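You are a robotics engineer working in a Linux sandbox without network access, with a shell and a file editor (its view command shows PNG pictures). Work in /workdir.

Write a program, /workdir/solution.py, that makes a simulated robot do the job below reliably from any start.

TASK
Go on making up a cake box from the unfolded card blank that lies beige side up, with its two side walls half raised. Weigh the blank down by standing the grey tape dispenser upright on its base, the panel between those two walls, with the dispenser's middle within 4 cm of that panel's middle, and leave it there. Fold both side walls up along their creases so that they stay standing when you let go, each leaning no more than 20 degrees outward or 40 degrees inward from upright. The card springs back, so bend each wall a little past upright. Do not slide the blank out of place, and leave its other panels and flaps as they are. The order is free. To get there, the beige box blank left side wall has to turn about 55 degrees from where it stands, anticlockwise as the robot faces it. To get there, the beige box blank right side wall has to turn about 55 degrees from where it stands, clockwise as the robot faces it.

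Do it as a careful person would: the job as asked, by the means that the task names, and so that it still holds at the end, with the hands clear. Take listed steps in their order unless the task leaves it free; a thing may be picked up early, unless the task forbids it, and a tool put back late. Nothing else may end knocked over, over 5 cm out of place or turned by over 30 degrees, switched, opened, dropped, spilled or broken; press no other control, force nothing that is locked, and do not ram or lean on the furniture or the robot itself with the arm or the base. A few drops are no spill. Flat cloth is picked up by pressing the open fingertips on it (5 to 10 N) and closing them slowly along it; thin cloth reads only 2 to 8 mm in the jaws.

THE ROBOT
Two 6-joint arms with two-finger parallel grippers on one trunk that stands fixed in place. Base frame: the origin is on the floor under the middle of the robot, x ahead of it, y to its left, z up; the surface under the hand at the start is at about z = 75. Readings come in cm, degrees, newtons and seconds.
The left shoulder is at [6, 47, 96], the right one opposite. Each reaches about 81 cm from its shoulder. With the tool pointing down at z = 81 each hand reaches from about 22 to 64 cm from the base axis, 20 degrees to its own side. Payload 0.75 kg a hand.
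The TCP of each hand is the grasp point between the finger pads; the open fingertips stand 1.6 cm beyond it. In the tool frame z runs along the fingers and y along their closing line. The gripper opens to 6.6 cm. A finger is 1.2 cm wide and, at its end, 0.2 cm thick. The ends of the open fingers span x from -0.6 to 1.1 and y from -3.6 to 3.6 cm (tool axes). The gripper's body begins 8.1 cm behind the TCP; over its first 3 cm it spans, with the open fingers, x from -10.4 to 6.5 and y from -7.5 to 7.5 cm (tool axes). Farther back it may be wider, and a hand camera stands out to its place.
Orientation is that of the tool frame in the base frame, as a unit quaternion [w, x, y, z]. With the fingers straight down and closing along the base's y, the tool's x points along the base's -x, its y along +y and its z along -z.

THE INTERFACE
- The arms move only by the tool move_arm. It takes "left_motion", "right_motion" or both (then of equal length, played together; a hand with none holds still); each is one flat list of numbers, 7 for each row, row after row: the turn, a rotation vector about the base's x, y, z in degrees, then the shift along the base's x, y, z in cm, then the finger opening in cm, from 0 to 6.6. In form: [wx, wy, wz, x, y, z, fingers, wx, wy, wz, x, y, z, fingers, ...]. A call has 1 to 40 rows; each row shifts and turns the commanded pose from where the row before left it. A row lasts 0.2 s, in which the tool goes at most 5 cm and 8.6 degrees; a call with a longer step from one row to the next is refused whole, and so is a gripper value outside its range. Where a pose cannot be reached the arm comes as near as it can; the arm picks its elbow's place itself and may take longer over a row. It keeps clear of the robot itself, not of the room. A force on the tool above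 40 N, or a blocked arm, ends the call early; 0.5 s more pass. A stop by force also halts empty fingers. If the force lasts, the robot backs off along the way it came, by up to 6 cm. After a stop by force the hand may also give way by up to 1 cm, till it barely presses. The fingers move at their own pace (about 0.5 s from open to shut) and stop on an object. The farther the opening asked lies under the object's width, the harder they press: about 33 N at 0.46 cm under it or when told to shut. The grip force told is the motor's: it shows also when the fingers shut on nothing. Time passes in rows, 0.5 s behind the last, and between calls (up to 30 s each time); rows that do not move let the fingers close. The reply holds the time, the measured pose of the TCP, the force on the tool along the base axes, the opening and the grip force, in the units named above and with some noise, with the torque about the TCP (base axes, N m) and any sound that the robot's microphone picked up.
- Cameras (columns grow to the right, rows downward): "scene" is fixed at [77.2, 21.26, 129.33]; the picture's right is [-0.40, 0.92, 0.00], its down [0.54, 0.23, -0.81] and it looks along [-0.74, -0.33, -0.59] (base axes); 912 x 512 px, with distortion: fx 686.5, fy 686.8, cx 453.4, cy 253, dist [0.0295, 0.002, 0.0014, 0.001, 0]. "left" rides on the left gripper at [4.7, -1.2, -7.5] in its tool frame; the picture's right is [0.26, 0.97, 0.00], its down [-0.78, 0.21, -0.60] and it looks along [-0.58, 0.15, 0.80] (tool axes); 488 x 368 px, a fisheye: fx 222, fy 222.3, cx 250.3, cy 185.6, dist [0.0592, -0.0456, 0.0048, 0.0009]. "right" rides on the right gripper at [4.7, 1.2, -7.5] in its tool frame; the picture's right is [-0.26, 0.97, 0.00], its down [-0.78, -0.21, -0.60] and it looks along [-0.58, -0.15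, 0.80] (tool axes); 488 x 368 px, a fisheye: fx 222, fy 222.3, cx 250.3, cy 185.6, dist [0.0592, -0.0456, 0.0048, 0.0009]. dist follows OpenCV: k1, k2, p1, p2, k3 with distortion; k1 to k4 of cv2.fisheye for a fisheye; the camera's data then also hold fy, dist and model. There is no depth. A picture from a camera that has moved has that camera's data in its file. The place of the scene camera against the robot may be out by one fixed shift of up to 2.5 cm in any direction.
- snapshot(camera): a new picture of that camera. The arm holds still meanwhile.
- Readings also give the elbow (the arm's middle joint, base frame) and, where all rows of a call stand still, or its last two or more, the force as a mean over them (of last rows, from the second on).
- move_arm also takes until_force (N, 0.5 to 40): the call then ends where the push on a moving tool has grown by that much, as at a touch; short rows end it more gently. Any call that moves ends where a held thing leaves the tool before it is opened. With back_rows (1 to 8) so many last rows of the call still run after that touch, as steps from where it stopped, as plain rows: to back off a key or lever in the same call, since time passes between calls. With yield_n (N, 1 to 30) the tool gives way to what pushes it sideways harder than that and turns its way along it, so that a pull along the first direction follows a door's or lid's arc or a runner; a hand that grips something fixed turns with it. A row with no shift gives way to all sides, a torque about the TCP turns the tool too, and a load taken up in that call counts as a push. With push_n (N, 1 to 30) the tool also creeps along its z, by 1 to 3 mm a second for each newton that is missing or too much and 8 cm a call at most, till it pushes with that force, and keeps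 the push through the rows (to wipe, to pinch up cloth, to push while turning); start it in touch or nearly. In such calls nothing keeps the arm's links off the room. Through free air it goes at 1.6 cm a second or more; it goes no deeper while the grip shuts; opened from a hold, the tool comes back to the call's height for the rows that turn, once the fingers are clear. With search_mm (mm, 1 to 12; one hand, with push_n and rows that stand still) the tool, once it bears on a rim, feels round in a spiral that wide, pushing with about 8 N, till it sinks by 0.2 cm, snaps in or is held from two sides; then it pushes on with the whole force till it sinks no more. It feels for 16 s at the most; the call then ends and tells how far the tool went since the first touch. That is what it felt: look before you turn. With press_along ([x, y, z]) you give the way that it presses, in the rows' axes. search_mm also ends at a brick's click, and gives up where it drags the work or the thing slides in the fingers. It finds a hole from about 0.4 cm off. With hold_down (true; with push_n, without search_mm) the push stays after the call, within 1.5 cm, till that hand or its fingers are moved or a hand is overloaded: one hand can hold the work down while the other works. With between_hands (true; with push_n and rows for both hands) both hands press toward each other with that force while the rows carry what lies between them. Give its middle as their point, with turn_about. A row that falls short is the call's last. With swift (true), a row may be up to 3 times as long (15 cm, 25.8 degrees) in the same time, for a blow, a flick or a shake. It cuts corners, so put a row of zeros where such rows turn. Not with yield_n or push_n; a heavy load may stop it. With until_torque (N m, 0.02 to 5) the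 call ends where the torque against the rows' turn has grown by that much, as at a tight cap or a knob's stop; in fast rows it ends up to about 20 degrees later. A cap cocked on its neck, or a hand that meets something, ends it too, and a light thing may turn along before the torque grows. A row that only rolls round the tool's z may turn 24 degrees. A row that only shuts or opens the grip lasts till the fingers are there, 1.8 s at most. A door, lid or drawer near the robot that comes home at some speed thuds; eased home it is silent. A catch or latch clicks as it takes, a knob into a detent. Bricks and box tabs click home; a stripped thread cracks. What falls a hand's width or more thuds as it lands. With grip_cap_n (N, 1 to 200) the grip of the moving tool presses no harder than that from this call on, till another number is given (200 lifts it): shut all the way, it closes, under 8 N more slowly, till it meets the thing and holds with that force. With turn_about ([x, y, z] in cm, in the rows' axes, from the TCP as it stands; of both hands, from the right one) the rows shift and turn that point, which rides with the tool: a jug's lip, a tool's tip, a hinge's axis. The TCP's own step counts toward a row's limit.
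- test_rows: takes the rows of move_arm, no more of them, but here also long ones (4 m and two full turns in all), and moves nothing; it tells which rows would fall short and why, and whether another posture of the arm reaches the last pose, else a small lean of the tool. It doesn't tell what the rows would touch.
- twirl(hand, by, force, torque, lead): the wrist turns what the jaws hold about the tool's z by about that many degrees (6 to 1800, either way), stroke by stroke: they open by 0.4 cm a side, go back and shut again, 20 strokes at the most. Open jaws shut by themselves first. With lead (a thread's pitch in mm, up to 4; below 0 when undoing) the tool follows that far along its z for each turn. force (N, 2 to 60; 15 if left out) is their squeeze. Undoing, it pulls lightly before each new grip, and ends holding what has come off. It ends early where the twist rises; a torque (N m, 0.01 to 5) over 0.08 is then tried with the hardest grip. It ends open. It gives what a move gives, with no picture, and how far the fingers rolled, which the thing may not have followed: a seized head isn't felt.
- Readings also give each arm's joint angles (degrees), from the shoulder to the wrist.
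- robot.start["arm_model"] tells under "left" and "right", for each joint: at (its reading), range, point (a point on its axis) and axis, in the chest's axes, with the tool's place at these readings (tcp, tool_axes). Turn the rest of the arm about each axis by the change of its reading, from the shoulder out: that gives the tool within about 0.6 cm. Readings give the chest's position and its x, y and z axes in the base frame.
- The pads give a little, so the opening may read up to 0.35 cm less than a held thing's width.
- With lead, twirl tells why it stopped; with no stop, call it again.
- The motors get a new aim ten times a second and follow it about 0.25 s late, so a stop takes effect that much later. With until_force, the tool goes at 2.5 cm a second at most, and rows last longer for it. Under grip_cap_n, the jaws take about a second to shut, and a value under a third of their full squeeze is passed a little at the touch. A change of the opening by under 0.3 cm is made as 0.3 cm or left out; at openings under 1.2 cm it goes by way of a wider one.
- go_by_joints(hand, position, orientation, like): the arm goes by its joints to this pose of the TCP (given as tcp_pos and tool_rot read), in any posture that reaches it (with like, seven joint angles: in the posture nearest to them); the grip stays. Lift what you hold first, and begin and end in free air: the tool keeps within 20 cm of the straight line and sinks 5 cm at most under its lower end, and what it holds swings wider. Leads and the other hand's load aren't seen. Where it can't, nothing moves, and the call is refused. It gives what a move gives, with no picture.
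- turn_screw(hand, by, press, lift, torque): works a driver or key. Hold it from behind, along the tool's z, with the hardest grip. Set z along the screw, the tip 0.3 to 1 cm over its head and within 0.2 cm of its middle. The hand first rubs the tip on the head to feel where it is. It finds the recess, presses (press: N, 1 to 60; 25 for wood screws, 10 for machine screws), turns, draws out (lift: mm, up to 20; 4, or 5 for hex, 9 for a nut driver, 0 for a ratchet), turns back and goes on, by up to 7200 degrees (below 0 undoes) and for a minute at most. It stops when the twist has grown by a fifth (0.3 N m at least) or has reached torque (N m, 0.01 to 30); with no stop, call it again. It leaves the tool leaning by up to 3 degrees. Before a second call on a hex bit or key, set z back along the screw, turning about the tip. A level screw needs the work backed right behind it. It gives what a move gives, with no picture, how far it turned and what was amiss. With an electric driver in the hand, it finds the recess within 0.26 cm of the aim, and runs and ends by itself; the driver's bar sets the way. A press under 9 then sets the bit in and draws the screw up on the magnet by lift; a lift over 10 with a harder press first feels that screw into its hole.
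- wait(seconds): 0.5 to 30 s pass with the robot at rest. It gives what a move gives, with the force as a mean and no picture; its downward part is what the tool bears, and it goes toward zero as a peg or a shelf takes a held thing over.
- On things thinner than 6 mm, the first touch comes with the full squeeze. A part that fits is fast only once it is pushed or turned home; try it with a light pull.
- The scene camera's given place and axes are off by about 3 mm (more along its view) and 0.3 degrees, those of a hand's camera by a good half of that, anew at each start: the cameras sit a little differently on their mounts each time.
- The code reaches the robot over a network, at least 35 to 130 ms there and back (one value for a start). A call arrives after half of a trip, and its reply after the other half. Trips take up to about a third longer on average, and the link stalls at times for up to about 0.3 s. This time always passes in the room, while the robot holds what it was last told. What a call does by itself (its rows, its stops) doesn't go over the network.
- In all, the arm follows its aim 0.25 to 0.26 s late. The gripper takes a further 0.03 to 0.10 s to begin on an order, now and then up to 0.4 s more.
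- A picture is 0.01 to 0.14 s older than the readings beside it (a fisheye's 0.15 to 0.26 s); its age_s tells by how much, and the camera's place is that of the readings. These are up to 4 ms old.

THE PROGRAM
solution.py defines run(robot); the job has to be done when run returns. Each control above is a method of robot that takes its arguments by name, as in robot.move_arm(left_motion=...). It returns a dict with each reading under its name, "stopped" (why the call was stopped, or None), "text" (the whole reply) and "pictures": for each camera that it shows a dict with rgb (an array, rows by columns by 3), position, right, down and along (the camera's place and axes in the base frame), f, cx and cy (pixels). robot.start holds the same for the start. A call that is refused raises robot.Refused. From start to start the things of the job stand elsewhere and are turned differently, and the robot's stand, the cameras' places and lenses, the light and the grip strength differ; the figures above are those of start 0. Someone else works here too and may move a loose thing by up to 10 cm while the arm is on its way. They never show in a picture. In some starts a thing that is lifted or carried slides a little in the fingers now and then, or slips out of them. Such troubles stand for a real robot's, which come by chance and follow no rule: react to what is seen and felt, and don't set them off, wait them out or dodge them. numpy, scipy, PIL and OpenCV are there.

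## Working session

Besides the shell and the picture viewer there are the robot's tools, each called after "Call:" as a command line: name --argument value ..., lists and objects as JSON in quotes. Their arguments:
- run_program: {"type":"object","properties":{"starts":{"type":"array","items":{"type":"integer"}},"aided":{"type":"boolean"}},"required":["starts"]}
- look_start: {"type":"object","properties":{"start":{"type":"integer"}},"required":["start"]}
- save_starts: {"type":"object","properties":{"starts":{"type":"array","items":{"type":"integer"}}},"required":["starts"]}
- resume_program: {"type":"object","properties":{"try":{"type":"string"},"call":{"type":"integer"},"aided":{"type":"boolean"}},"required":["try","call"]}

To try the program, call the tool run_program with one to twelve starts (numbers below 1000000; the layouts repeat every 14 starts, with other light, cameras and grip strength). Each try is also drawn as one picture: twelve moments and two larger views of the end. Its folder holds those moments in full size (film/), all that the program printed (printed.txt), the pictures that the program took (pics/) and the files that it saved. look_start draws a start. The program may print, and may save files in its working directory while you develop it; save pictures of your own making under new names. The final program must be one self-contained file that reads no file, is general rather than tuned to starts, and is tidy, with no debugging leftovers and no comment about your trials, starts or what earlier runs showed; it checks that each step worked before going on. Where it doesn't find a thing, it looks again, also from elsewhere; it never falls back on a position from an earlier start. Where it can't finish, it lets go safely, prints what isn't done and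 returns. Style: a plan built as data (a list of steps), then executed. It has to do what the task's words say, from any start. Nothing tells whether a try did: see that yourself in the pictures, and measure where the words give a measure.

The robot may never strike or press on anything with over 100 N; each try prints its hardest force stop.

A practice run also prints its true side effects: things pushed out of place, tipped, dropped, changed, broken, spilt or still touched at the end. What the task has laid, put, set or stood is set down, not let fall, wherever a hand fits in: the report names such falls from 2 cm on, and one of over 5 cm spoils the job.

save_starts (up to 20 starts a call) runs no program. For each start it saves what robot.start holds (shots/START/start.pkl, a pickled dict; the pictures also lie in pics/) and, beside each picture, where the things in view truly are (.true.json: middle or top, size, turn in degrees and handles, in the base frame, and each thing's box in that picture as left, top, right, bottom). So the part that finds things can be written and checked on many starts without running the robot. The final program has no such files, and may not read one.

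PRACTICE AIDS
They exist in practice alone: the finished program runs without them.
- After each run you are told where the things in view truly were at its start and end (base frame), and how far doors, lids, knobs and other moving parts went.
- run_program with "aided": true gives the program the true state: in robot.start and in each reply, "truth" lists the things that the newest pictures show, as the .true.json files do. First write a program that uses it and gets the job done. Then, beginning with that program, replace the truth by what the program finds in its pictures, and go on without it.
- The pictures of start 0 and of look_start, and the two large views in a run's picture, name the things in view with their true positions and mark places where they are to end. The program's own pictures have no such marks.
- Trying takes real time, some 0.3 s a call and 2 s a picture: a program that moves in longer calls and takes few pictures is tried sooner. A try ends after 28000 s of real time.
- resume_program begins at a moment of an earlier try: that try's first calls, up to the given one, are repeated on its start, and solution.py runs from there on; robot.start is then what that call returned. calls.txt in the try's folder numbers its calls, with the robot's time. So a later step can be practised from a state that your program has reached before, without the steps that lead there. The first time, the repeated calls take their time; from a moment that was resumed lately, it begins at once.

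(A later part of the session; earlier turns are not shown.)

View /workdir/v/a.png

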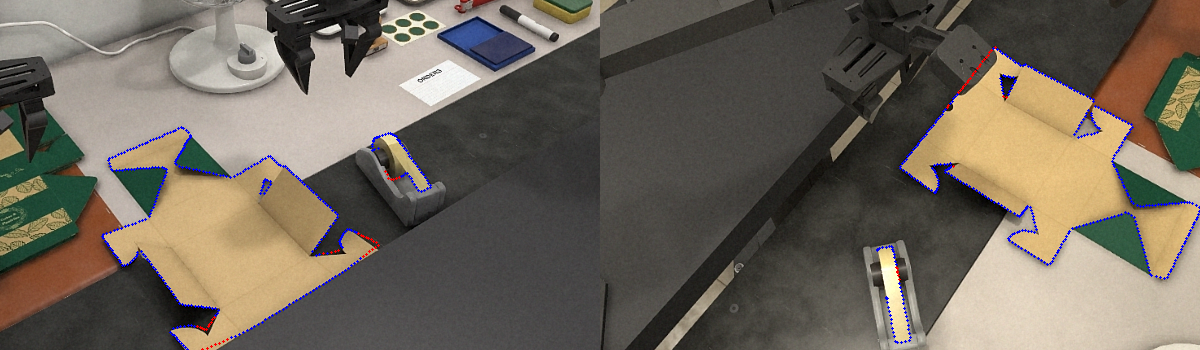

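```bash
cd /workdir && wc -l src/*.py && cat src/a_model.py src/b_vision.py
```

```text
  180 src/a_model.py
  373 src/b_vision.py
  214 src/c_arm.py
  486 src/d_job.py
   46 src/z_log.py
 1299 total
"""Weigh a cake-box blank down with the tape dispenser and fold up its side walls.

Shape models of the blank and the dispenser are fitted to the yellow edges in the
pictures. A fit to a hand camera's picture also tells where that hand truly is, which
the joint readings give only roughly. Lengths are in cm, angles in degrees.
"""
import functools
import itertools
from collections import Counter, namedtuple

import cv2
import numpy as np
from scipy import ndimage
from scipy.spatial.transform import Rotation

TABLE = 75.0
UP = np.array([0.0, 0.0, 1.0])
HANDS = ("right", "left")
SIDE = {"right": -1, "left": 1}


def turn(yaw=0.0, pitch=0.0, roll=0.0):
    return Rotation.from_euler("ZYX", [yaw, pitch, roll], degrees=True).as_matrix()


def from_rotvec(vector):
    return Rotation.from_rotvec(vector, degrees=True).as_matrix()


def to_rotvec(matrix):
    return Rotation.from_matrix(matrix).as_rotvec(degrees=True)


def frame(position=(0, 0, 0), rotation=np.eye(3)):
    pose = np.eye(4)
    pose[:3, :3], pose[:3, 3] = rotation, position
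    return pose


def apply(pose, points):
    return np.asarray(points, float) @ pose[:3, :3].T + pose[:3, 3]


def unit(vectors):
    return vectors / (np.linalg.norm(vectors, axis=-1, keepdims=True) + 1e-12)


def wrap(angle):
    return (angle + 180.0) % 360.0 - 180.0


# ---------------------------------------------------------------- shapes

PLAIN, YELLOW, HIDDEN = 0, 1, 2


class Mesh:
    """Convex faces, each with the look of its front (anticlockwise) and of its back."""

    def __init__(self, faces):
        self.points = np.vstack([corners for corners, _, _ in faces])
        triangles, looks, edges, first = [], [], [], 0
        for corners, front, back in faces:
            n = len(corners)
            triangles += [(first, first + i, first + i + 1) for i in range(1, n - 1)]
            looks += [(front, back)] * (n - 2)
            edges += [(first + i, first + (i + 1) % n) for i in range(n)]
            first += n
        self.triangles, self.looks, self.edges = map(np.array, (triangles, looks, edges))

    def cast(self, origin, rays):
        """For each ray, the look of the first face that it meets, its distance, and the index of one of its points."""
        a, b, c = (self.points[self.triangles[:, i]] - origin for i in range(3))
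        volume = np.einsum("ij,ij->i", a, np.cross(b, c))
        sign = np.sign(volume)[:, None]
        u, v, w = (rays @ (sign * np.cross(p, q)).T for p, q in ((b, c), (c, a), (a, b)))
        inside = (u >= 0) & (v >= 0) & (w >= 0) & (np.abs(volume) > 1e-9)
        distance = np.where(inside, np.abs(volume) / np.maximum(u + v + w, 1e-12), np.inf)
        hit, nearest = distance.argmin(1), distance.min(1)
        look = self.looks[hit, (volume[hit] > 0).astype(int)]
        met = np.isfinite(nearest)
        return np.where(met, look, PLAIN), nearest, np.where(met, self.triangles[hit, 0], -1)


# The blank's frame: origin under the middle of its base, x toward the lid.
BASE_X, BASE_Y, WALL, CARD = 6.1, 6.9, 6.73, 0.08
FRONT_ANGLE = 11.5  # how far the springy front wall stands up when nothing rests on it
HOOK_ARC = [(3.3 - 3.2 * np.sin(t), WALL - 3.3 * np.cos(t)) for t in np.linspace(0, np.pi / 2, 5)]
HOOK = ([(0.1, 0), (WALL, 0), (WALL, WALL), HOOK_ARC[0]], [(WALL, WALL)] + HOOK_ARC[::-1])
DUST_FLAP = [(0, 0), (12.1, 0), (6.3, 6.15), (5.3, 6.15)]


def panel(pose, outline, side=1):
    corners = apply(pose, [(x, side * y, 0) for x, y in outline])
    normal = np.cross(corners[1] - corners[0], corners[2] - corners[0])
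    return (corners, YELLOW, PLAIN) if normal @ pose[:3, 2] > 0 else (corners, PLAIN, YELLOW)


def rectangle(x0, x1, y0, y1):
    return [(x0, y0), (x1, y0), (x1, y1), (x0, y1)]


@functools.lru_cache
def resting_panels(front_angle):
    """The faces and corner points of all panels but the side walls."""
    back = frame((BASE_X, 0, CARD))
    front = frame((-BASE_X, 0, CARD), turn(180, -front_angle))
    lid = back @ frame((WALL, 0, 0))
    tuck = lid @ frame((11.9, 0, 0), turn(0, -24))
    faces = [panel(frame((0, 0, CARD)), rectangle(-BASE_X, BASE_X, -BASE_Y, BASE_Y)),
             panel(back, rectangle(0, WALL, -7, 7)), panel(front, rectangle(0, WALL, -7, 7)),
             panel(lid, rectangle(0, 11.9, -6.8, 6.8)), panel(tuck, [(0, -6.8), (2.1, -6.4), (2.1, 6.4), (0, 6.8)])]
    for wall, side, angle in ((back, 1, 8.6), (back, -1, 5.6), (front, 1, 6.5), (front, -1, 10.5)):
        hinge = wall @ frame((0, 7 * side, 0), turn(roll=side * angle))
        faces += [panel(hinge, part, side) for part in HOOK]
    for side in (1, -1):
        faces.append(panel(lid @ frame((0, 6.8 * side, 0), turn(roll=side * 163.6)), DUST_FLAP, side))
    return faces, Mesh(faces).points


def side_wall(side, angle):
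    hinge = frame((0, side * BASE_Y, CARD), turn(roll=side * angle))
    return panel(hinge, rectangle(-BASE_X, BASE_X, 0, WALL), side)


def prism(outline, y0, y1, look):
    """A convex outline in x and z, drawn out along y."""
    near, far = (np.array([(x, y, z) for x, z in outline], float) for y in (y0, y1))
    rim = [np.array([near[i - 1], near[i], far[i], far[i - 1]]) for i in range(len(outline))]
    return [(corners, look, look) for corners in [near, far] + rim]


def circle(x, z, radius, n):
    return [(x + radius * np.cos(t), z + radius * np.sin(t)) for t in np.arange(n) * 2 * np.pi / n]


# The dispenser's frame: origin under its middle, x from the cutter toward the roll.
DISPENSER_X, DISPENSER_Y = 7.5, 2.9
CHEEK = [(-7.4, 5.4), (-6.1, 5.5), (-4.3, 3.4), (-1.0, 3.5), (3.3, 5.3), (6.3, 3.6), (7.45, 1.8)]
ROLL_X, ROLL_Z, ROLL_R, TAPE_Y = 2.7, 4.03, 3.25, 0.96
STRIP = [(-6.63, 5.68), (2.4, 7.24)]


def dispenser_faces():
    faces = prism(circle(ROLL_X, ROLL_Z, ROLL_R, 20), -TAPE_Y, TAPE_Y, YELLOW)
    faces += prism(STRIP, -TAPE_Y, TAPE_Y, YELLOW)[2:3]
    faces += prism(circle(ROLL_X, ROLL_Z, 1.6, 8), -2.1, 2.1, PLAIN)
    faces += prism(rectangle(-7.4, 7.4, 0, 1.6), -2.1, 2.1, PLAIN)
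    faces += prism(rectangle(-7.3, -6.0, 1.6, 5.4), -2.1, 2.1, PLAIN)
    for (x0, z0), (x1, z1) in zip(CHEEK, CHEEK[1:]):
        for side in (1, -1):
            faces += prism([(x0, 0), (x1, 0), (x1, z1), (x0, z0)], side * 2.1, side * DISPENSER_Y, PLAIN)
    return faces


# The outline of an open finger's end as the hand's camera sees it, in the tool's frame.
FINGER_END = np.array([(-0.58, 3.4, -0.8), (-0.25, 3.4, 1.6), (0.75, 3.4, 1.6), (0.8, 3.6, 1.6), (1.38, 4.8, -0.8)])


def finger_faces(opening):
    """Wedges that enclose the fingers, in the tool's frame."""
    faces = []
    for side in (1, -1):
        tip, root = (np.array([(x, side * (opening / 2 + y), z) for x, y in outline])
                     for outline, z in ((rectangle(-0.6, 1.1, -0.2, 0.7), 2.0),
                                        (rectangle(-2.0, 3.3, -0.2, 5.0), -6.0)))
        faces += [(np.array([tip[i - 1], tip[i], root[i], root[i - 1]]), HIDDEN, HIDDEN) for i in range(4)]
    return faces


def placed(pose, faces):
    return [(apply(pose, corners), front, back) for corners, front, back in faces]


DISPENSER = dispenser_faces()
DISPENSER_POINTS = Mesh(DISPENSER).points
CHEEK_RIMS = np.array([(x, side * DISPENSER_Y, z) for side in (1, -1)
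                       for x, z in np.linspace(CHEEK[:-1], CHEEK[1:], 5).reshape(-1, 2)])


# ---------------------------------------------------------------- vision
# A state is a dict with "blank" (x, y, yaw), "walls" (the angles from flat of the walls
# on the robot's right and left), "front" (that of the front wall), "dispenser" (x, y, z,
# yaw, pitch, roll) and "camera" (the rotation vector and shift that correct its pose).


def blank_pose(state):
    x, y, yaw = state["blank"]
    return frame((x, y, TABLE), turn(yaw))


def dispenser_pose(state):
    return frame(state["dispenser"][:3], turn(*state["dispenser"][3:]))


def dispenser_state(pose):
    return np.r_[pose[:3, 3], Rotation.from_matrix(pose[:3, :3]).as_euler("ZYX", degrees=True)]


def parts(state):
    """The name, pose, faces and corner points of each part that a state holds."""
    found = []
    if "blank" in state:
        pose = blank_pose(state)
        found.append(("blank", pose, *resting_panels(*state["front"])))
        for hand, angle in zip(HANDS, state["walls"]):
            face = side_wall(SIDE[hand], angle)
            found.append((hand + " wall", pose, [face], face[0]))
    if "dispenser" in state:
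        found.append(("dispenser", dispenser_pose(state), DISPENSER, DISPENSER_POINTS))
    return found


def white_balanced(rgb):
    image = cv2.GaussianBlur(rgb.astype(np.float32), (0, 0), 0.7)
    pixels = image[::4, ::4].reshape(-1, 3)
    pixels = pixels[(pixels.min(1) > 30) & (pixels.max(1) < 245) & (np.ptp(pixels, axis=1) < 0.25 * pixels.max(1))]
    return image / np.median(pixels / pixels.mean(1, keepdims=True), axis=0) if len(pixels) > 200 else image


def camera_pose(picture):
    axes = np.column_stack([picture[axis] for axis in ("right", "down", "along")])
    return frame(picture["position"], Rotation.from_matrix(axes).as_matrix())


class View:
    """One picture. Its pose is corrected about a pivot: the TCP, or the fixed camera itself."""

    def __init__(self, picture, tool=None, opening=None):
        self.lens = picture
        self.pose = camera_pose(picture)
        image = white_balanced(picture["rgb"])
        red, green, blue = cv2.split(image)
        self.chroma = np.clip(np.minimum(green - blue - 0.4 * np.maximum(red - green, 0), red - blue), 0, None)
        self.yellow = np.clip((self.chroma / (green + 40) - 0.07) / 0.06, 0, 1)
        self.green = np.clip(((green - red) / (green + 20) - 0.1) / 0.15, 0, 1)
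        self.coloured = np.clip((np.ptp(image, axis=2) / (image.max(2) + 20) - 0.15) / 0.15, 0, 1)
        self.pivot = (self.pose if tool is None else tool)[:3, 3]
        self.fingers = [] if tool is None else placed(tool, finger_faces(opening))
        self.range = np.inf if tool is None else 20.0  # how far round the pivot things show clearly enough

    def correction(self, state):
        rotation = from_rotvec(state["camera"][:3])
        return frame(self.pivot + state["camera"][3:] - rotation @ self.pivot, rotation)

    def camera(self, state):
        return self.correction(state) @ self.pose

    def project(self, state, points):
        """The pixels of points; those that the lens cannot see land far outside the picture."""
        x, y, z = np.moveaxis(apply(np.linalg.inv(self.camera(state)), points), -1, 0)
        k, radius = self.lens["dist"], np.hypot(x, y) + 1e-9
        angle = np.arctan2(radius, z)
        if self.lens["model"] == "fisheye":
            scale = angle * np.polyval([k[3], k[2], k[1], k[0], 1], angle ** 2) / radius
            u, v, seen = x * scale, y * scale, angle < 1.07
        else:
            x, y = x / np.maximum(z, 1e-3), y / np.maximum(z, 1e-3)
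            r2 = x * x + y * y
            scale = np.polyval([k[4], k[1], k[0], 1], r2)
            u = x * scale + 2 * k[2] * x * y + k[3] * (r2 + 2 * x * x)
            v = y * scale + 2 * k[3] * x * y + k[2] * (r2 + 2 * y * y)
            seen = angle < 1.0
        pixels = np.stack([self.lens["f"] * u + self.lens["cx"], self.lens["fy"] * v + self.lens["cy"]], -1)
        return np.where(seen[..., None], pixels, -1000.0)

    def contains(self, pixels, margin=3):
        return ((pixels > margin) & (pixels < np.array(self.yellow.shape[::-1]) - margin)).all(-1)

    def mesh(self, state):
        """All that the state and the fingers put in view, and the part of each point."""
        faces, names = [], []
        for name, pose, own, points in parts(state):
            faces += placed(pose, own)
            names += [name] * len(points)
        return Mesh(faces + placed(self.correction(state), self.fingers)), np.array(names)

    def expects(self, state, points, part):
        """The look that the picture should have toward each point, and whether it is that of this part."""
        (mesh, names), eye = self.mesh(state), self.camera(state)[:3, 3]
        look, _, index = mesh.cast(eye, unit(points - eye))
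        return look, np.isin(index, np.flatnonzero(names == part))


def sample(image, pixels):
    return ndimage.map_coordinates(image, [pixels[..., 1], pixels[..., 0]], order=1, mode="constant")


class Outline:
    """Points on the models' edges where the picture should change from plain to yellow."""

    def __init__(self, view, state):
        mesh, names = view.mesh(state)
        edges = mesh.edges[mesh.edges[:, 0] < len(names)]
        middles = mesh.points[edges].mean(1).round(3)
        edges = edges[np.unique(middles, axis=0, return_index=True)[1]]
        lengths = np.linalg.norm(mesh.points[edges[:, 0]] - mesh.points[edges[:, 1]], axis=1)
        counts = np.maximum(1, np.round(lengths / 0.5)).astype(int)
        ends = np.repeat(edges, counts, axis=0)
        share = np.concatenate([(np.arange(n) + 0.5) / n for n in counts])[:, None]
        a, b = mesh.points[ends[:, 0]], mesh.points[ends[:, 1]]
        eye = view.camera(state)[:3, 3]
        offset = a + share * (b - a) - eye
        rays, across = unit(offset), unit(np.cross(offset, b - a)) / view.lens["f"]
        (one, one_depth, _), (other, other_depth, _) = (mesh.cast(eye, rays + s * across) for s in (0.05, -0.05))
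        in_front = np.minimum(one_depth, other_depth) > np.linalg.norm(offset, axis=1) - 0.3
        keep = np.flatnonzero((one + other == YELLOW) & in_front)
        for look, s in ((one, 3), (other, -3)):
            beside = rays[keep] + s * across[keep]
            keep = keep[(mesh.cast(eye, beside)[0] == look[keep]) & view.contains(view.project(state, eye + beside))]
        self.view, self.ends, self.share, self.names = view, ends[keep], share[keep], names[ends[keep, 0]]
        self.distances = np.linalg.norm(offset[keep], axis=1)
        inward = across[keep] * np.where(one[keep] == YELLOW, 1, -1)[:, None]
        self.normals = unit(view.project(state, eye + rays[keep] + inward) - self.pixels(state))

    def pixels(self, state):
        points = np.vstack([apply(pose, own) for _, pose, _, own in parts(state)])
        a, b = points[self.ends[:, 0]], points[self.ends[:, 1]]
        return self.view.project(state, a + self.share * (b - a))

    def contrast(self, state, reach):
        """How much yellower the picture is inside each point than outside it."""
        pixels, step = self.pixels(state), reach * self.normals
        return sample(self.view.yellow, pixels + step) - sample(self.view.yellow, pixels - step)

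    def offsets(self, state, reach):
        """How far along its normal each point lies from a yellow edge, and whether one is there."""
        steps = np.arange(-reach - 3, reach + 3.01, 0.25)
        line = self.pixels(state)[:, None] + steps[:, None] * self.normals[:, None]
        slope = 4 * ndimage.gaussian_filter1d(sample(self.view.chroma, line), 3, axis=1, order=1)[:, 12:-12]
        mask = sample(self.view.yellow, line)
        slope = slope * (mask[:, 24:] - mask[:, :-24] > 0.4)
        steps = steps[12:-12]
        best = (slope * np.exp(-0.5 * (steps / (reach + 4)) ** 2)).argmax(1)
        return steps[best], (slope.max(1) > 2) & (np.abs(steps[best]) < reach)


def shifted(state, keys, change):
    sizes = np.cumsum([len(state[key]) for key in keys])[:-1]
    return {**state, **{key: state[key] + part for key, part in zip(keys, np.split(change, sizes))}}


def refine(view, prior, spread, state=None, reaches=(10, 6, 4, 3), tie=dict):
    """Fit the entries named in spread (their doubts about the prior) to the picture's edges.

    tie completes a state with the entries that follow from the fitted ones.
    """
    state, keys = state or prior, list(spread)
    sigma = np.concatenate([spread[key] for key in keys]).astype(float)
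    for reach in reaches:
        outline = Outline(view, state)
        if len(outline.names) < 8:
            break
        offsets, found = outline.offsets(state, reach)
        pixels = outline.pixels(state)
        slopes = np.column_stack([((outline.pixels(tie(shifted(state, keys, 1e-3 * step))) - pixels)
                                   * outline.normals).sum(1) * 1e3 for step in np.diag(sigma)])
        gone = np.concatenate([state[key] - prior[key] for key in keys]) / sigma
        change = np.zeros(len(sigma))
        for scale in np.geomspace(reach, reach / 5, 6):
            weights = 0.5 * found / (1 + ((offsets - slopes @ change) / scale) ** 2) ** 1.5
            change = np.linalg.solve(slopes.T * weights @ slopes + np.eye(len(sigma)),
                                     slopes.T * weights @ offsets - gone)
        state = tie(shifted(state, keys, change * sigma))
    return state


def support(view, state):
    """For each part: how many of its outline's points lie on an edge, and their share."""
    outline = Outline(view, state)
    offsets, found = outline.offsets(state, 5)
    good = found & (np.abs(offsets) < np.maximum(2, 0.1 * view.lens["f"] / outline.distances))
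    return {name: (int(good[outline.names == name].sum()),
                   good[outline.names == name].sum() / max(1, (outline.names == name).sum()))
            for name, _, _, _ in parts(state)}


def best_fit(view, states):
    return max(states, key=lambda state: sum(count * share for count, share in support(view, state).values()))


def aim(view, state):
    """Turn a hand camera's pose to where the models' outline best parts yellow from plain."""
    outline = Outline(view, state)
    if len(outline.names) < 8:
        return state
    for step, reach in ((3.0, 8), (1.0, 4)):
        trials = [shifted(state, ["camera"], np.r_[step * np.array(turns), 0, 0, 0])
                  for turns in itertools.product(range(-2, 3), repeat=3)]
        state = max(trials, key=lambda trial: outline.contrast(trial, reach).mean())
    return state


def locate(view, prior, spread):
    """Like refine, for a hand camera whose pose may be several degrees out."""
    return best_fit(view, [refine(view, prior, spread, start) for start in (prior, aim(view, prior))])


def finger_shift(view, tool):
    """How far the open fingers lie from their place in a hand's picture (tool axes), or None."""
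    state = {"camera": np.zeros(6)}
    axes = tool[:3, :3].T @ view.pose[:3, :3]
    grid = np.array(list(itertools.product(np.linspace(-1, 1, 15), repeat=3))) * (0.6, 0.6, 1.1) @ axes.T
    shift = np.zeros(3)
    for size, blur in ((1.0, 1.3), (0.2, 0.7)):
        grey = cv2.GaussianBlur(view.lens["rgb"].mean(2), (0, 0), blur)
        shifts, scores = shift + size * grid, []
        for side in (1, -1):
            corners = FINGER_END * (1, side, 1)
            points = np.linspace(corners[[0, 1, 3]], corners[[1, 2, 4]], 10)[1:-1]
            along = unit(np.diff(view.project(state, apply(tool, points[[0, -1]])), axis=0))
            inward = side * 1.5 * along[..., ::-1] * (-1, 1)
            pixels = view.project(state, apply(tool, points + shifts[:, None, None]))
            scores.append((sample(grey, pixels - inward) - sample(grey, pixels + inward)).mean((1, 2)))
        best = np.argmax(np.sum(scores, axis=0))
        shift = shifts[best]
    return shift if np.min(scores, axis=0)[best] > 15 else None


def blank_probes():
    """Points that look yellow and points that do not, on and round the blank."""
    mesh = Mesh(resting_panels(FRONT_ANGLE)[0] + [side_wall(side, 45) for side in (1, -1)])
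    x, y = np.meshgrid(np.arange(-16.0, 31, 1.5), np.arange(-16.5, 17, 1.5))
    eye = 1000 * UP
    rays = unit(np.stack([x, y, 0 * x], -1).reshape(-1, 3) - eye)
    look, distance, _ = mesh.cast(eye, rays)
    points = eye + rays * np.minimum(distance, -eye[2] / rays[:, 2])[:, None]
    near = ndimage.binary_dilation((look == YELLOW).reshape(x.shape), iterations=2).ravel()
    return points[look == YELLOW], points[near & (look != YELLOW)]


def tape_probes():
    """Two choices of points that look yellow and points that do not: for a plain and for any background."""
    arc = [(x, z) for x, z in circle(ROLL_X, ROLL_Z, ROLL_R, 24) if x > ROLL_X and z > ROLL_Z + 1]
    top = np.array([(x, 0, z) for x, z in [*np.linspace(*STRIP, 12)[1:], *arc]])
    ends = [(-8.0, 0, 5.5), (-9.0, 0, 5.5), (8.0, 0, 4.0), (9.0, 0, 4.0)]
    beside = np.vstack([top + (0, 2.4, 0), top - (0, 2.4, 0), ends])
    body = np.vstack([CHEEK_RIMS[::2] * (0.95, 0.85, 1), CHEEK_RIMS[1::2] * (0.95, 0.85, 0.3)])
    return (top, beside), (top, body)


def peaks(view, state, probes, yaws, count):
    """The places (x, y, yaw) on the table where the probes agree best with the picture."""
    cell, rim = 0.5, 72
    xs, ys = np.arange(15, 70, cell), np.arange(-60, 60, cell)
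    x, y = np.meshgrid(*(axis[0] + cell * np.arange(-rim, len(axis) + rim) for axis in (xs, ys)), indexing="ij")
    layers = []
    for z in range(9):
        pixels = view.project(state, np.stack([x, y, 0 * x + TABLE + z], -1))
        layers.append(((sample(view.yellow, pixels) - 0.5) * view.contains(pixels)).astype(np.float32))
    scores = np.zeros((len(yaws), len(xs), len(ys)), np.float32)
    for score, yaw in zip(scores, yaws):
        for points, sign in zip(probes, (1, -1)):
            for i, j, z in np.round(points @ turn(yaw).T / (cell, cell, 1) + (rim, rim, 0)).astype(int):
                score += layers[z][i:i + len(xs), j:j + len(ys)] * (sign / len(points))
    scores *= np.hypot(xs[:, None] - view.pivot[0], ys - view.pivot[1]) < view.range
    tops = np.argwhere((scores == ndimage.maximum_filter(scores, 7)) & (scores > 0.25))
    tops = sorted(tops, key=lambda top: -scores[tuple(top)])[:count]
    return [(xs[i], ys[j], float(yaws[k])) for k, i, j in tops]


def convincing(count, share, least=20):
    return count >= least and share >= 0.55


def find_blank(view, state, camera_doubt):
    """The state with the blank that a picture shows anywhere on the table, or None."""
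    spread = {"blank": (3, 3, 8), "front": (3,), "camera": camera_doubt}
    for place in peaks(view, state, blank_probes(), np.arange(-180, 180, 5), 3):
        prior = {**state, "blank": np.array(place), "front": np.array([FRONT_ANGLE])}
        starts = prior, {**prior, "front": np.zeros(1)}
        fit = best_fit(view, [refine(view, prior, spread, start, reaches=(16, 12, 8, 5, 3)) for start in starts])
        if convincing(*support(view, fit)["blank"], least=60):
            return fit
    return None


def cutter_contrast(view, state):
    """How much lighter the dispenser's cutter end looks than its dark hub."""
    grey = cv2.GaussianBlur(view.lens["rgb"].mean(2), (0, 0), 1.0) + 10
    cutter, hub = (sample(grey, view.project(state, apply(dispenser_pose(state), [(x, y, z), (x, -y, z)])))
                   for x, y, z in ((-6.7, 1.9, 5.4), (ROLL_X, 1.6, 5.6)))
    return (cutter.min() - hub.min()) / (cutter.min() + hub.min()) if min(*cutter, *hub) > 0 else 0.0


def body_colour(view, state):
    """The share of the dispenser's grey body that looks coloured in the picture."""
    points = apply(dispenser_pose(state), np.vstack([CHEEK_RIMS * (0.95, 0.85, share) for share in (0.3, 0.6, 0.95)]))
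    pixels, (look, own) = view.project(state, points), view.expects(state, points, "dispenser")
    seen = own & (look == PLAIN) & view.contains(pixels)
    return sample(view.coloured, pixels[seen]).mean() if seen.any() else 1.0


def find_dispenser(view, state, last_place=None):
    """The state with the upright dispenser that a picture shows anywhere on the table, or None."""
    places = [] if last_place is None else [last_place]
    for probes in tape_probes():
        places += peaks(view, state, probes, np.arange(-180, 180, 6), 6)
    best, best_score = None, 0.0
    for skew in (0, 12, -12):
        for x, y, yaw in places:
            prior = {**state, "dispenser": np.array([x, y, TABLE, yaw + skew, 0, 0])}
            if body_colour(view, prior) > 0.5:
                continue
            fit = refine(view, prior, {"dispenser": (2, 2, 0.15, 12, 0.5, 0.5)}, reaches=(14, 10, 6, 4, 3))
            count, share = support(view, fit)["dispenser"]
            contrast, colour = cutter_contrast(view, fit), body_colour(view, fit)
            if convincing(count, share) and contrast > -0.05 and colour < 0.3 and share + contrast - colour > best_score:
                best, best_score = fit, share + contrast - colour
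        if best_score > 1.0:
            break
    return best


def find_held(view, state):
    """The state with the hand's pose refitted, and the dispenser as it has slid and swivelled between the pads."""
    held = np.linalg.inv(view.correction(state)) @ dispenser_pose(state)
    pads = apply(np.linalg.inv(held), view.pivot)

    def tie(trial):
        x, z, pitch = trial["slide"]
        slide = frame(pads + (x, 0, z), turn(0, pitch)) @ frame(-pads)
        return {**trial, "dispenser": dispenser_state(view.correction(trial) @ held @ slide)}

    outline, spread = Outline(view, state), {"camera": (2, 2, 2, 0.4, 0.4, 0.4), "slide": (0.4, 0.4, 3)}
    trials = [tie({**state, "slide": np.array(slide)})
              for slide in itertools.product((-0.8, -0.4, 0, 0.4, 0.8), (0, -0.5, -1, -1.5), range(-20, 21, 5))]
    trials.sort(key=lambda trial: -outline.contrast(trial, 5).sum())
    fits = [refine(view, prior, spread, reaches=(20, 14, 10, 6, 4), tie=tie)
            for prior in [{**state, "slide": np.zeros(3)}] + trials[:4]]
    shares = [support(view, fit)["dispenser"][1] for fit in fits]
    return fits[np.argmax(shares) if max(shares) > max(0.75, shares[0] + 0.15) else 0]


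def find_wall(view, state, hand):
    """The state with the wall on that hand's side at the angle that explains the picture best."""
    side, angles = SIDE[hand], np.arange(5.0, 160, 2.5)
    x, radius, angle = np.meshgrid(np.linspace(-5.6, 5.6, 10), (4.5, WALL), np.radians(angles + 1.25))
    swept = np.stack([x, side * (BASE_Y + radius * np.cos(angle)), radius * np.sin(angle)], -1)
    points = apply(blank_pose(state), swept.reshape(-1, 3))
    pixels = view.project(state, points)
    yellow, green = ((sample(mask, pixels) - 0.5) * view.contains(pixels) for mask in (view.yellow, view.green))

    def with_angle(angle):
        return {**state, "walls": np.where(np.array(HANDS) == hand, angle, state["walls"])}

    def agreement(angle):
        look, own = view.expects(with_angle(angle), points, hand + " wall")
        return yellow @ (look == YELLOW) + green @ (own & (look == PLAIN))

    return with_angle(max(angles, key=agreement))
```

```bash
cd /workdir && cat src/c_arm.py && cat build.sh && cat t5.py t27.py
```

```text
# ---------------------------------------------------------------- arms and cameras

OPEN, SHUT = 6.6, 0.0
FINGERTIP = np.array([-0.25, 0.0, 1.6])  # the leading edge of the fingertips, in the tool's frame
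TRAVEL_Z = TABLE + 14.0
JOINTS = [0, 1, 3, 4, 5, 6]
SLACK = np.array([0.15, 0.0, 0.4, 0.15, 0.25, 0.0])  # how far friction lets a moving joint trail its command
SLACK_PER_CM = np.array([0.0, 0.022, 0.0, 0.0, 0.0, 0.0])  # and how that grows with the reach
PLATFORM_X, PLATFORM_Z = 18.0, 85.0  # the edge of the robot's own platform, with a margin
HAND_CORNERS = [(6.5, -2.5, -7.5), (6.5, 2.5, -7.5), (3, -7.5, -8), (3, 7.5, -8), (-3, -7.5, -8), (-3, 7.5, -8),
                (-10.4, -3, -8), (-10.4, 3, -8), (2, -7, -5), (2, 7, -5)]


class Trouble(Exception):
    """A step did not work out."""


def tool_pose(position, yaw, lean=0.0):
    """The fingers point down and, by the lean, along the heading yaw; they close across it."""
    return frame(position, turn(yaw, -lean) @ np.diag([-1.0, 1.0, -1.0]))


def heading(pose):
    return np.degrees(np.arctan2(-pose[0, 1], pose[1, 1]))


def raised(pose, height):
    return frame(height * UP) @ pose


def way(start, end):
    """The rotation vector and the shift from one pose to another."""
    return np.r_[to_rotvec(end[:3, :3] @ start[:3, :3].T), end[:3, 3] - start[:3, 3]]


def stepped(pose, step):
    return frame(pose[:3, 3] + step[3:], from_rotvec(step[:3]) @ pose[:3, :3])


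def corner(one, other, opposite):
    """The angle between two sides of a triangle, in radians."""
    return np.arccos(np.clip((one ** 2 + other ** 2 - opposite ** 2) / (2 * one * other), -1, 1))


def divided(poses, turn_step, shift_step):
    """The way through the poses as steps of at most that size."""
    steps = []
    for start, end in zip(poses, poses[1:]):
        step = way(start, end)
        n = int(max(np.linalg.norm(step[:3]) / turn_step, np.linalg.norm(step[3:]) / shift_step)) + 1
        steps += [step / n] * n
    return steps


class SceneCamera:
    doubt = (0.3, 0.3, 0.3, 0.01, 0.01, 1.5)

    def __init__(self, robot):
        self.robot, self.error = robot, np.zeros(6)

    def view(self):
        return View(self.robot.snapshot(camera="scene")["pictures"]["scene"])


class Arm:
    """One arm with its camera, driven in true poses rather than in those the joints read."""

    doubt = (3.0, 3.0, 3.0, 0.5, 0.5, 0.5)

    def __init__(self, robot, hand):
        self.robot, self.hand, self.reply, self.opening = robot, hand, robot.start, OPEN
        self.error = np.zeros(6)  # the way from the read pose to the true one
        self.read = self.command = self.read_pose()
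        self.mount = np.linalg.inv(self.read) @ camera_pose(robot.start["pictures"][hand])
        self.mount_error = np.zeros(3)
        self.play = np.zeros(6)  # where each joint stands in its slack, from -1 to 1
        self.lift_lever = 50.5
        self.model = robot.start["arm_model"][hand]
        self.pivots = np.vstack([self.model["point"], self.model["tcp"]]) + robot.start["chest position"]
        self.upper, self.fore, self.length = np.linalg.norm(np.diff(self.pivots[1::2], axis=0), axis=1)

    def reading(self, name):
        return np.array(self.reply[f"{self.hand}_{name}"])

    def read_pose(self):
        return frame(self.reading("tcp_pos"), Rotation.from_quat(np.roll(self.reading("tool_rot"), -1)).as_matrix())

    @property
    def pose(self):
        return stepped(self.read, self.error)

    @property
    def holding(self):
        return self.opening == SHUT and self.reading("gripper_width") > 1.0

    def view(self):
        picture = self.robot.snapshot(camera=self.hand)["pictures"][self.hand]
        self.read = camera_pose(picture) @ np.linalg.inv(self.mount)
        picture = {**picture, "position": picture["position"] - self.read[:3, :3] @ self.mount_error}
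        return View(picture, self.read, float(self.reading("gripper_width")))

    def wrist(self, poses):
        return poses[..., :3, 3] - self.length * poses[..., :3, 2] - self.pivots[1]

    def strain(self, poses):
        """How hard poses are to reach: infinitely so at full stretch, the wrist's limits or the robot's platform."""
        axes = from_rotvec(-self.error[:3]) @ poses[:, :3, :3]
        wrist = poses[:, :3, 3] - self.error[3:] - self.length * axes[..., 2] - self.pivots[1]
        span = np.linalg.norm(wrist, axis=1, keepdims=True)
        sideways = unit(np.cross(UP, wrist))
        droop = corner(self.fore, span, self.upper)
        forearm = (np.cos(droop) * wrist + np.sin(droop) * np.cross(sideways, wrist)) / span
        hinge = unit(np.cross(forearm, axes[..., 2]))
        cosines = np.sum([hinge * sideways, forearm * axes[..., 2], hinge * axes[..., 1]], axis=2)
        roll, bend, twist = np.degrees(np.arccos(np.clip(cosines, -1, 1)))
        x, _, z = np.moveaxis(poses[:, :3, :3] @ np.transpose(HAND_CORNERS) + poses[:, :3, 3:], 1, 0)
        spare = self.upper + self.fore - span[:, 0]
        possible = ((spare > 2.5) & (spare < 38) & (roll < 85) & (bend > 17) & (bend < 105) & (twist < 160)
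                    & ((x > PLATFORM_X) | (z > PLATFORM_Z)).all(1))
        return np.where(possible, 0.16 * np.maximum(10.5 - spare, 0) ** 4, np.inf)

    def lever(self, poses):
        """How far out the weight of the arm and of its load hangs from the shoulder."""
        wrist, tcp = (self.wrist(poses), poses[..., :3, 3] - self.pivots[1])
        out = unit(wrist * (1, 1, 0))
        return ((0.56 * wrist + 0.44 * tcp) * out).sum(-1)

    def carries(self, path):
        """Whether the arm can take the dispenser along a path: far out, its shoulder can hold it but not raise it."""
        wrist = self.wrist(path)
        span = np.linalg.norm(wrist, axis=1)
        elevation = np.degrees(np.arcsin(wrist[:, 2] / span) + corner(self.upper, span, self.fore))
        rising = np.diff(elevation) > 0.3
        return np.isfinite(self.strain(path)).all() and (self.lever(path[:-1])[rising] <= self.lift_lever).all()

    def swing(self, start, end):
        """Poses from start to end that turn the way round which the wrist allows."""
        bearings = [np.degrees(np.arctan2(*self.wrist(pose)[1::-1])) for pose in (start, end)]
        first, last = (bearing + wrap(heading(pose) - bearing) for pose, bearing in zip((start, end), bearings))
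        spin = np.r_[(last - first) * UP, 0, 0, 0]
        rest = way(start, stepped(end, -spin))
        shares = np.linspace(0, 1, 2 + int(max(abs(last - first) / 25, np.linalg.norm(rest[3:]) / 7)))[1:]
        return [stepped(stepped(start, share * rest), share * spin) for share in shares]

    def linkage(self, angles):
        """At these joint angles: the tool's motion for a degree of each joint, and for its slack."""
        moved, axes, pivots = np.eye(4), [], []
        for i, angle in zip(JOINTS, angles):
            axes.append(moved[:3, :3] @ self.model["axis"][i])
            pivots.append(apply(moved, self.pivots[i]))
            moved = frame(pivots[-1], from_rotvec((angle - self.model["at"][i]) * axes[-1])) @ frame(-pivots[-1]) @ moved
        jacobian = np.hstack([axes, np.radians(np.cross(axes, apply(moved, self.pivots[-1]) - pivots))]).T
        return jacobian, jacobian * (SLACK + SLACK_PER_CM * np.linalg.norm(pivots[4] - pivots[1]))

    def drive(self, commands, speed=3.5, rest=1):
        """Run through commanded poses at speed cm a row."""
        steps = divided([self.command] + commands, 7.5, speed) + [np.zeros(6)] * rest
        for first in range(0, len(steps), 40):
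            rows = [float(value) for step in steps[first:first + 40] for value in (*step, self.opening)]
            self.reply = self.robot.move_arm(**{self.hand + "_motion": rows})
            self.read = self.read_pose()
            if self.reply["stopped"]:
                self.command, self.play = self.read, np.zeros(6)
                raise Trouble(f"the {self.hand} arm was {self.reply['stopped']}")
            for step in steps[first:first + 40]:
                self.command = stepped(self.command, step)

    def move(self, poses, speed=1.2):
        """Go through true poses. The command leads by the arm's present sag and by each joint's slack."""
        angles, pose, commands = self.reading("joint angles")[JOINTS], self.read, []
        jacobian, slack = self.linkage(angles)
        sag = way(self.read, self.command) - slack @ self.play
        for step in divided([pose] + [stepped(goal, -self.error) for goal in poses], 14, 6):
            turns = np.linalg.lstsq(jacobian, step, rcond=0.01)[0]
            play = np.clip(self.play + turns / 0.12, -1, 1)
            if np.linalg.norm(slack[3:] @ (play - self.play)) > 0.5:
                commands.append(stepped(pose, sag + slack @ play))
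            self.play, angles, pose = play, angles + turns, stepped(pose, step)
            jacobian, slack = self.linkage(angles)
            commands.append(stepped(pose, sag + slack @ play))
        self.drive(commands, speed)

    def grip(self, opening):
        self.opening = opening
        self.drive([], rest=4)

    def rise(self):
        """Lift the hand straight up above the things on the table, and then out of a far reach."""
        missing = TRAVEL_Z - self.pose[2, 3]
        if missing > 2:
            self.move([raised(self.pose, max(missing - 3, 0)), self.drawn_in(raised(self.pose, missing))], speed=1.8)

    def travel(self, pose):
        """Take the empty hand to a pose, upright and above everything on the table."""
        self.rise()
        step = way(self.pose, pose)
        if np.linalg.norm(step[:3]) < 25 and np.linalg.norm(step[3:5]) < 3:
            self.move([pose], speed=2.5)
            return
        start, end = (tool_pose((*p[:2, 3], max(p[2, 3], TRAVEL_Z + 1)), heading(p)) for p in (self.pose, pose))
        start, end = (self.drawn_in(p) for p in (start, end))
        self.move([start] + self.swing(start, end) + [raised(pose, max(0, TRAVEL_Z - pose[2, 3])), pose], speed=3.5)

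    def drawn_in(self, pose):
        """The pose, brought as much nearer to the shoulder as an easy reach asks."""
        out = self.wrist(pose) * (1, 1, 0)
        return frame(-unit(out) * max(0, np.linalg.norm(out) - 50)) @ pose

    def park(self):
        pose = tool_pose((28, 44 * SIDE[self.hand], TABLE + 22), -30 * SIDE[self.hand])
        if np.linalg.norm(way(self.pose, pose)[3:]) > 4:
            self.travel(pose)


cd /workdir; cat src/a_model.py src/b_vision.py src/c_arm.py src/d_job.py > clean.py
if [ "$1" = final ]; then cp clean.py solution.py; else cat clean.py src/z_log.py > solution.py; fi
from t7 import *
def f(s):
    r=start(s); v=View(r['pictures']['scene']); tr=tstate(truth(s))
    f=find_blank(v,dict(walls=np.array([45.,45]),camera=np.zeros(6)),SceneCamera.doubt)
    if f is None: return [s]+[99]*9
    g=find_dispenser(v,f); sh=f['blank']-tr['blank']
    if g is None: return [s]+[88]*9
    e=g['dispenser']-tr['dispenser']
    return [s,*sh,*(f['front']-11.5),*(e[:2]-sh[:2]),wrap(e[3]),support(v,g)['dispenser'][1],body_colour(v,g)]
if __name__=='__main__':
    R=np.array(Pool().map(f,range(40))); ok=R[:,1]<80; print('missed',R[~ok,:2].tolist()); print(R[ok].min(0),R[ok].max(0),R[ok].std(0),sep='\n')
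from t7 import *
T=[]
for s in (14,39):
    r=start(s); v=View(r['pictures']['scene']); tr=tstate(truth(s))
    f=find_blank(v,dict(walls=np.array([45.,45]),camera=np.zeros(6)),SceneCamera.doubt); d=tr['dispenser'].copy(); d[:2]+=(f['blank']-tr['blank'])[:2]
    fit=refine(v,{**f,'dispenser':d},{"dispenser": (2, 2, 0.15, 12, 0.5, 0.5)}, reaches=(14, 10, 6, 4, 3))
    print(d,fit['dispenser'],support(v,fit)['dispenser'],cutter_contrast(v,fit),body_colour(v,fit)); T.append(draw(v,fit)[100:450,150:750])
grid(T,2)
```

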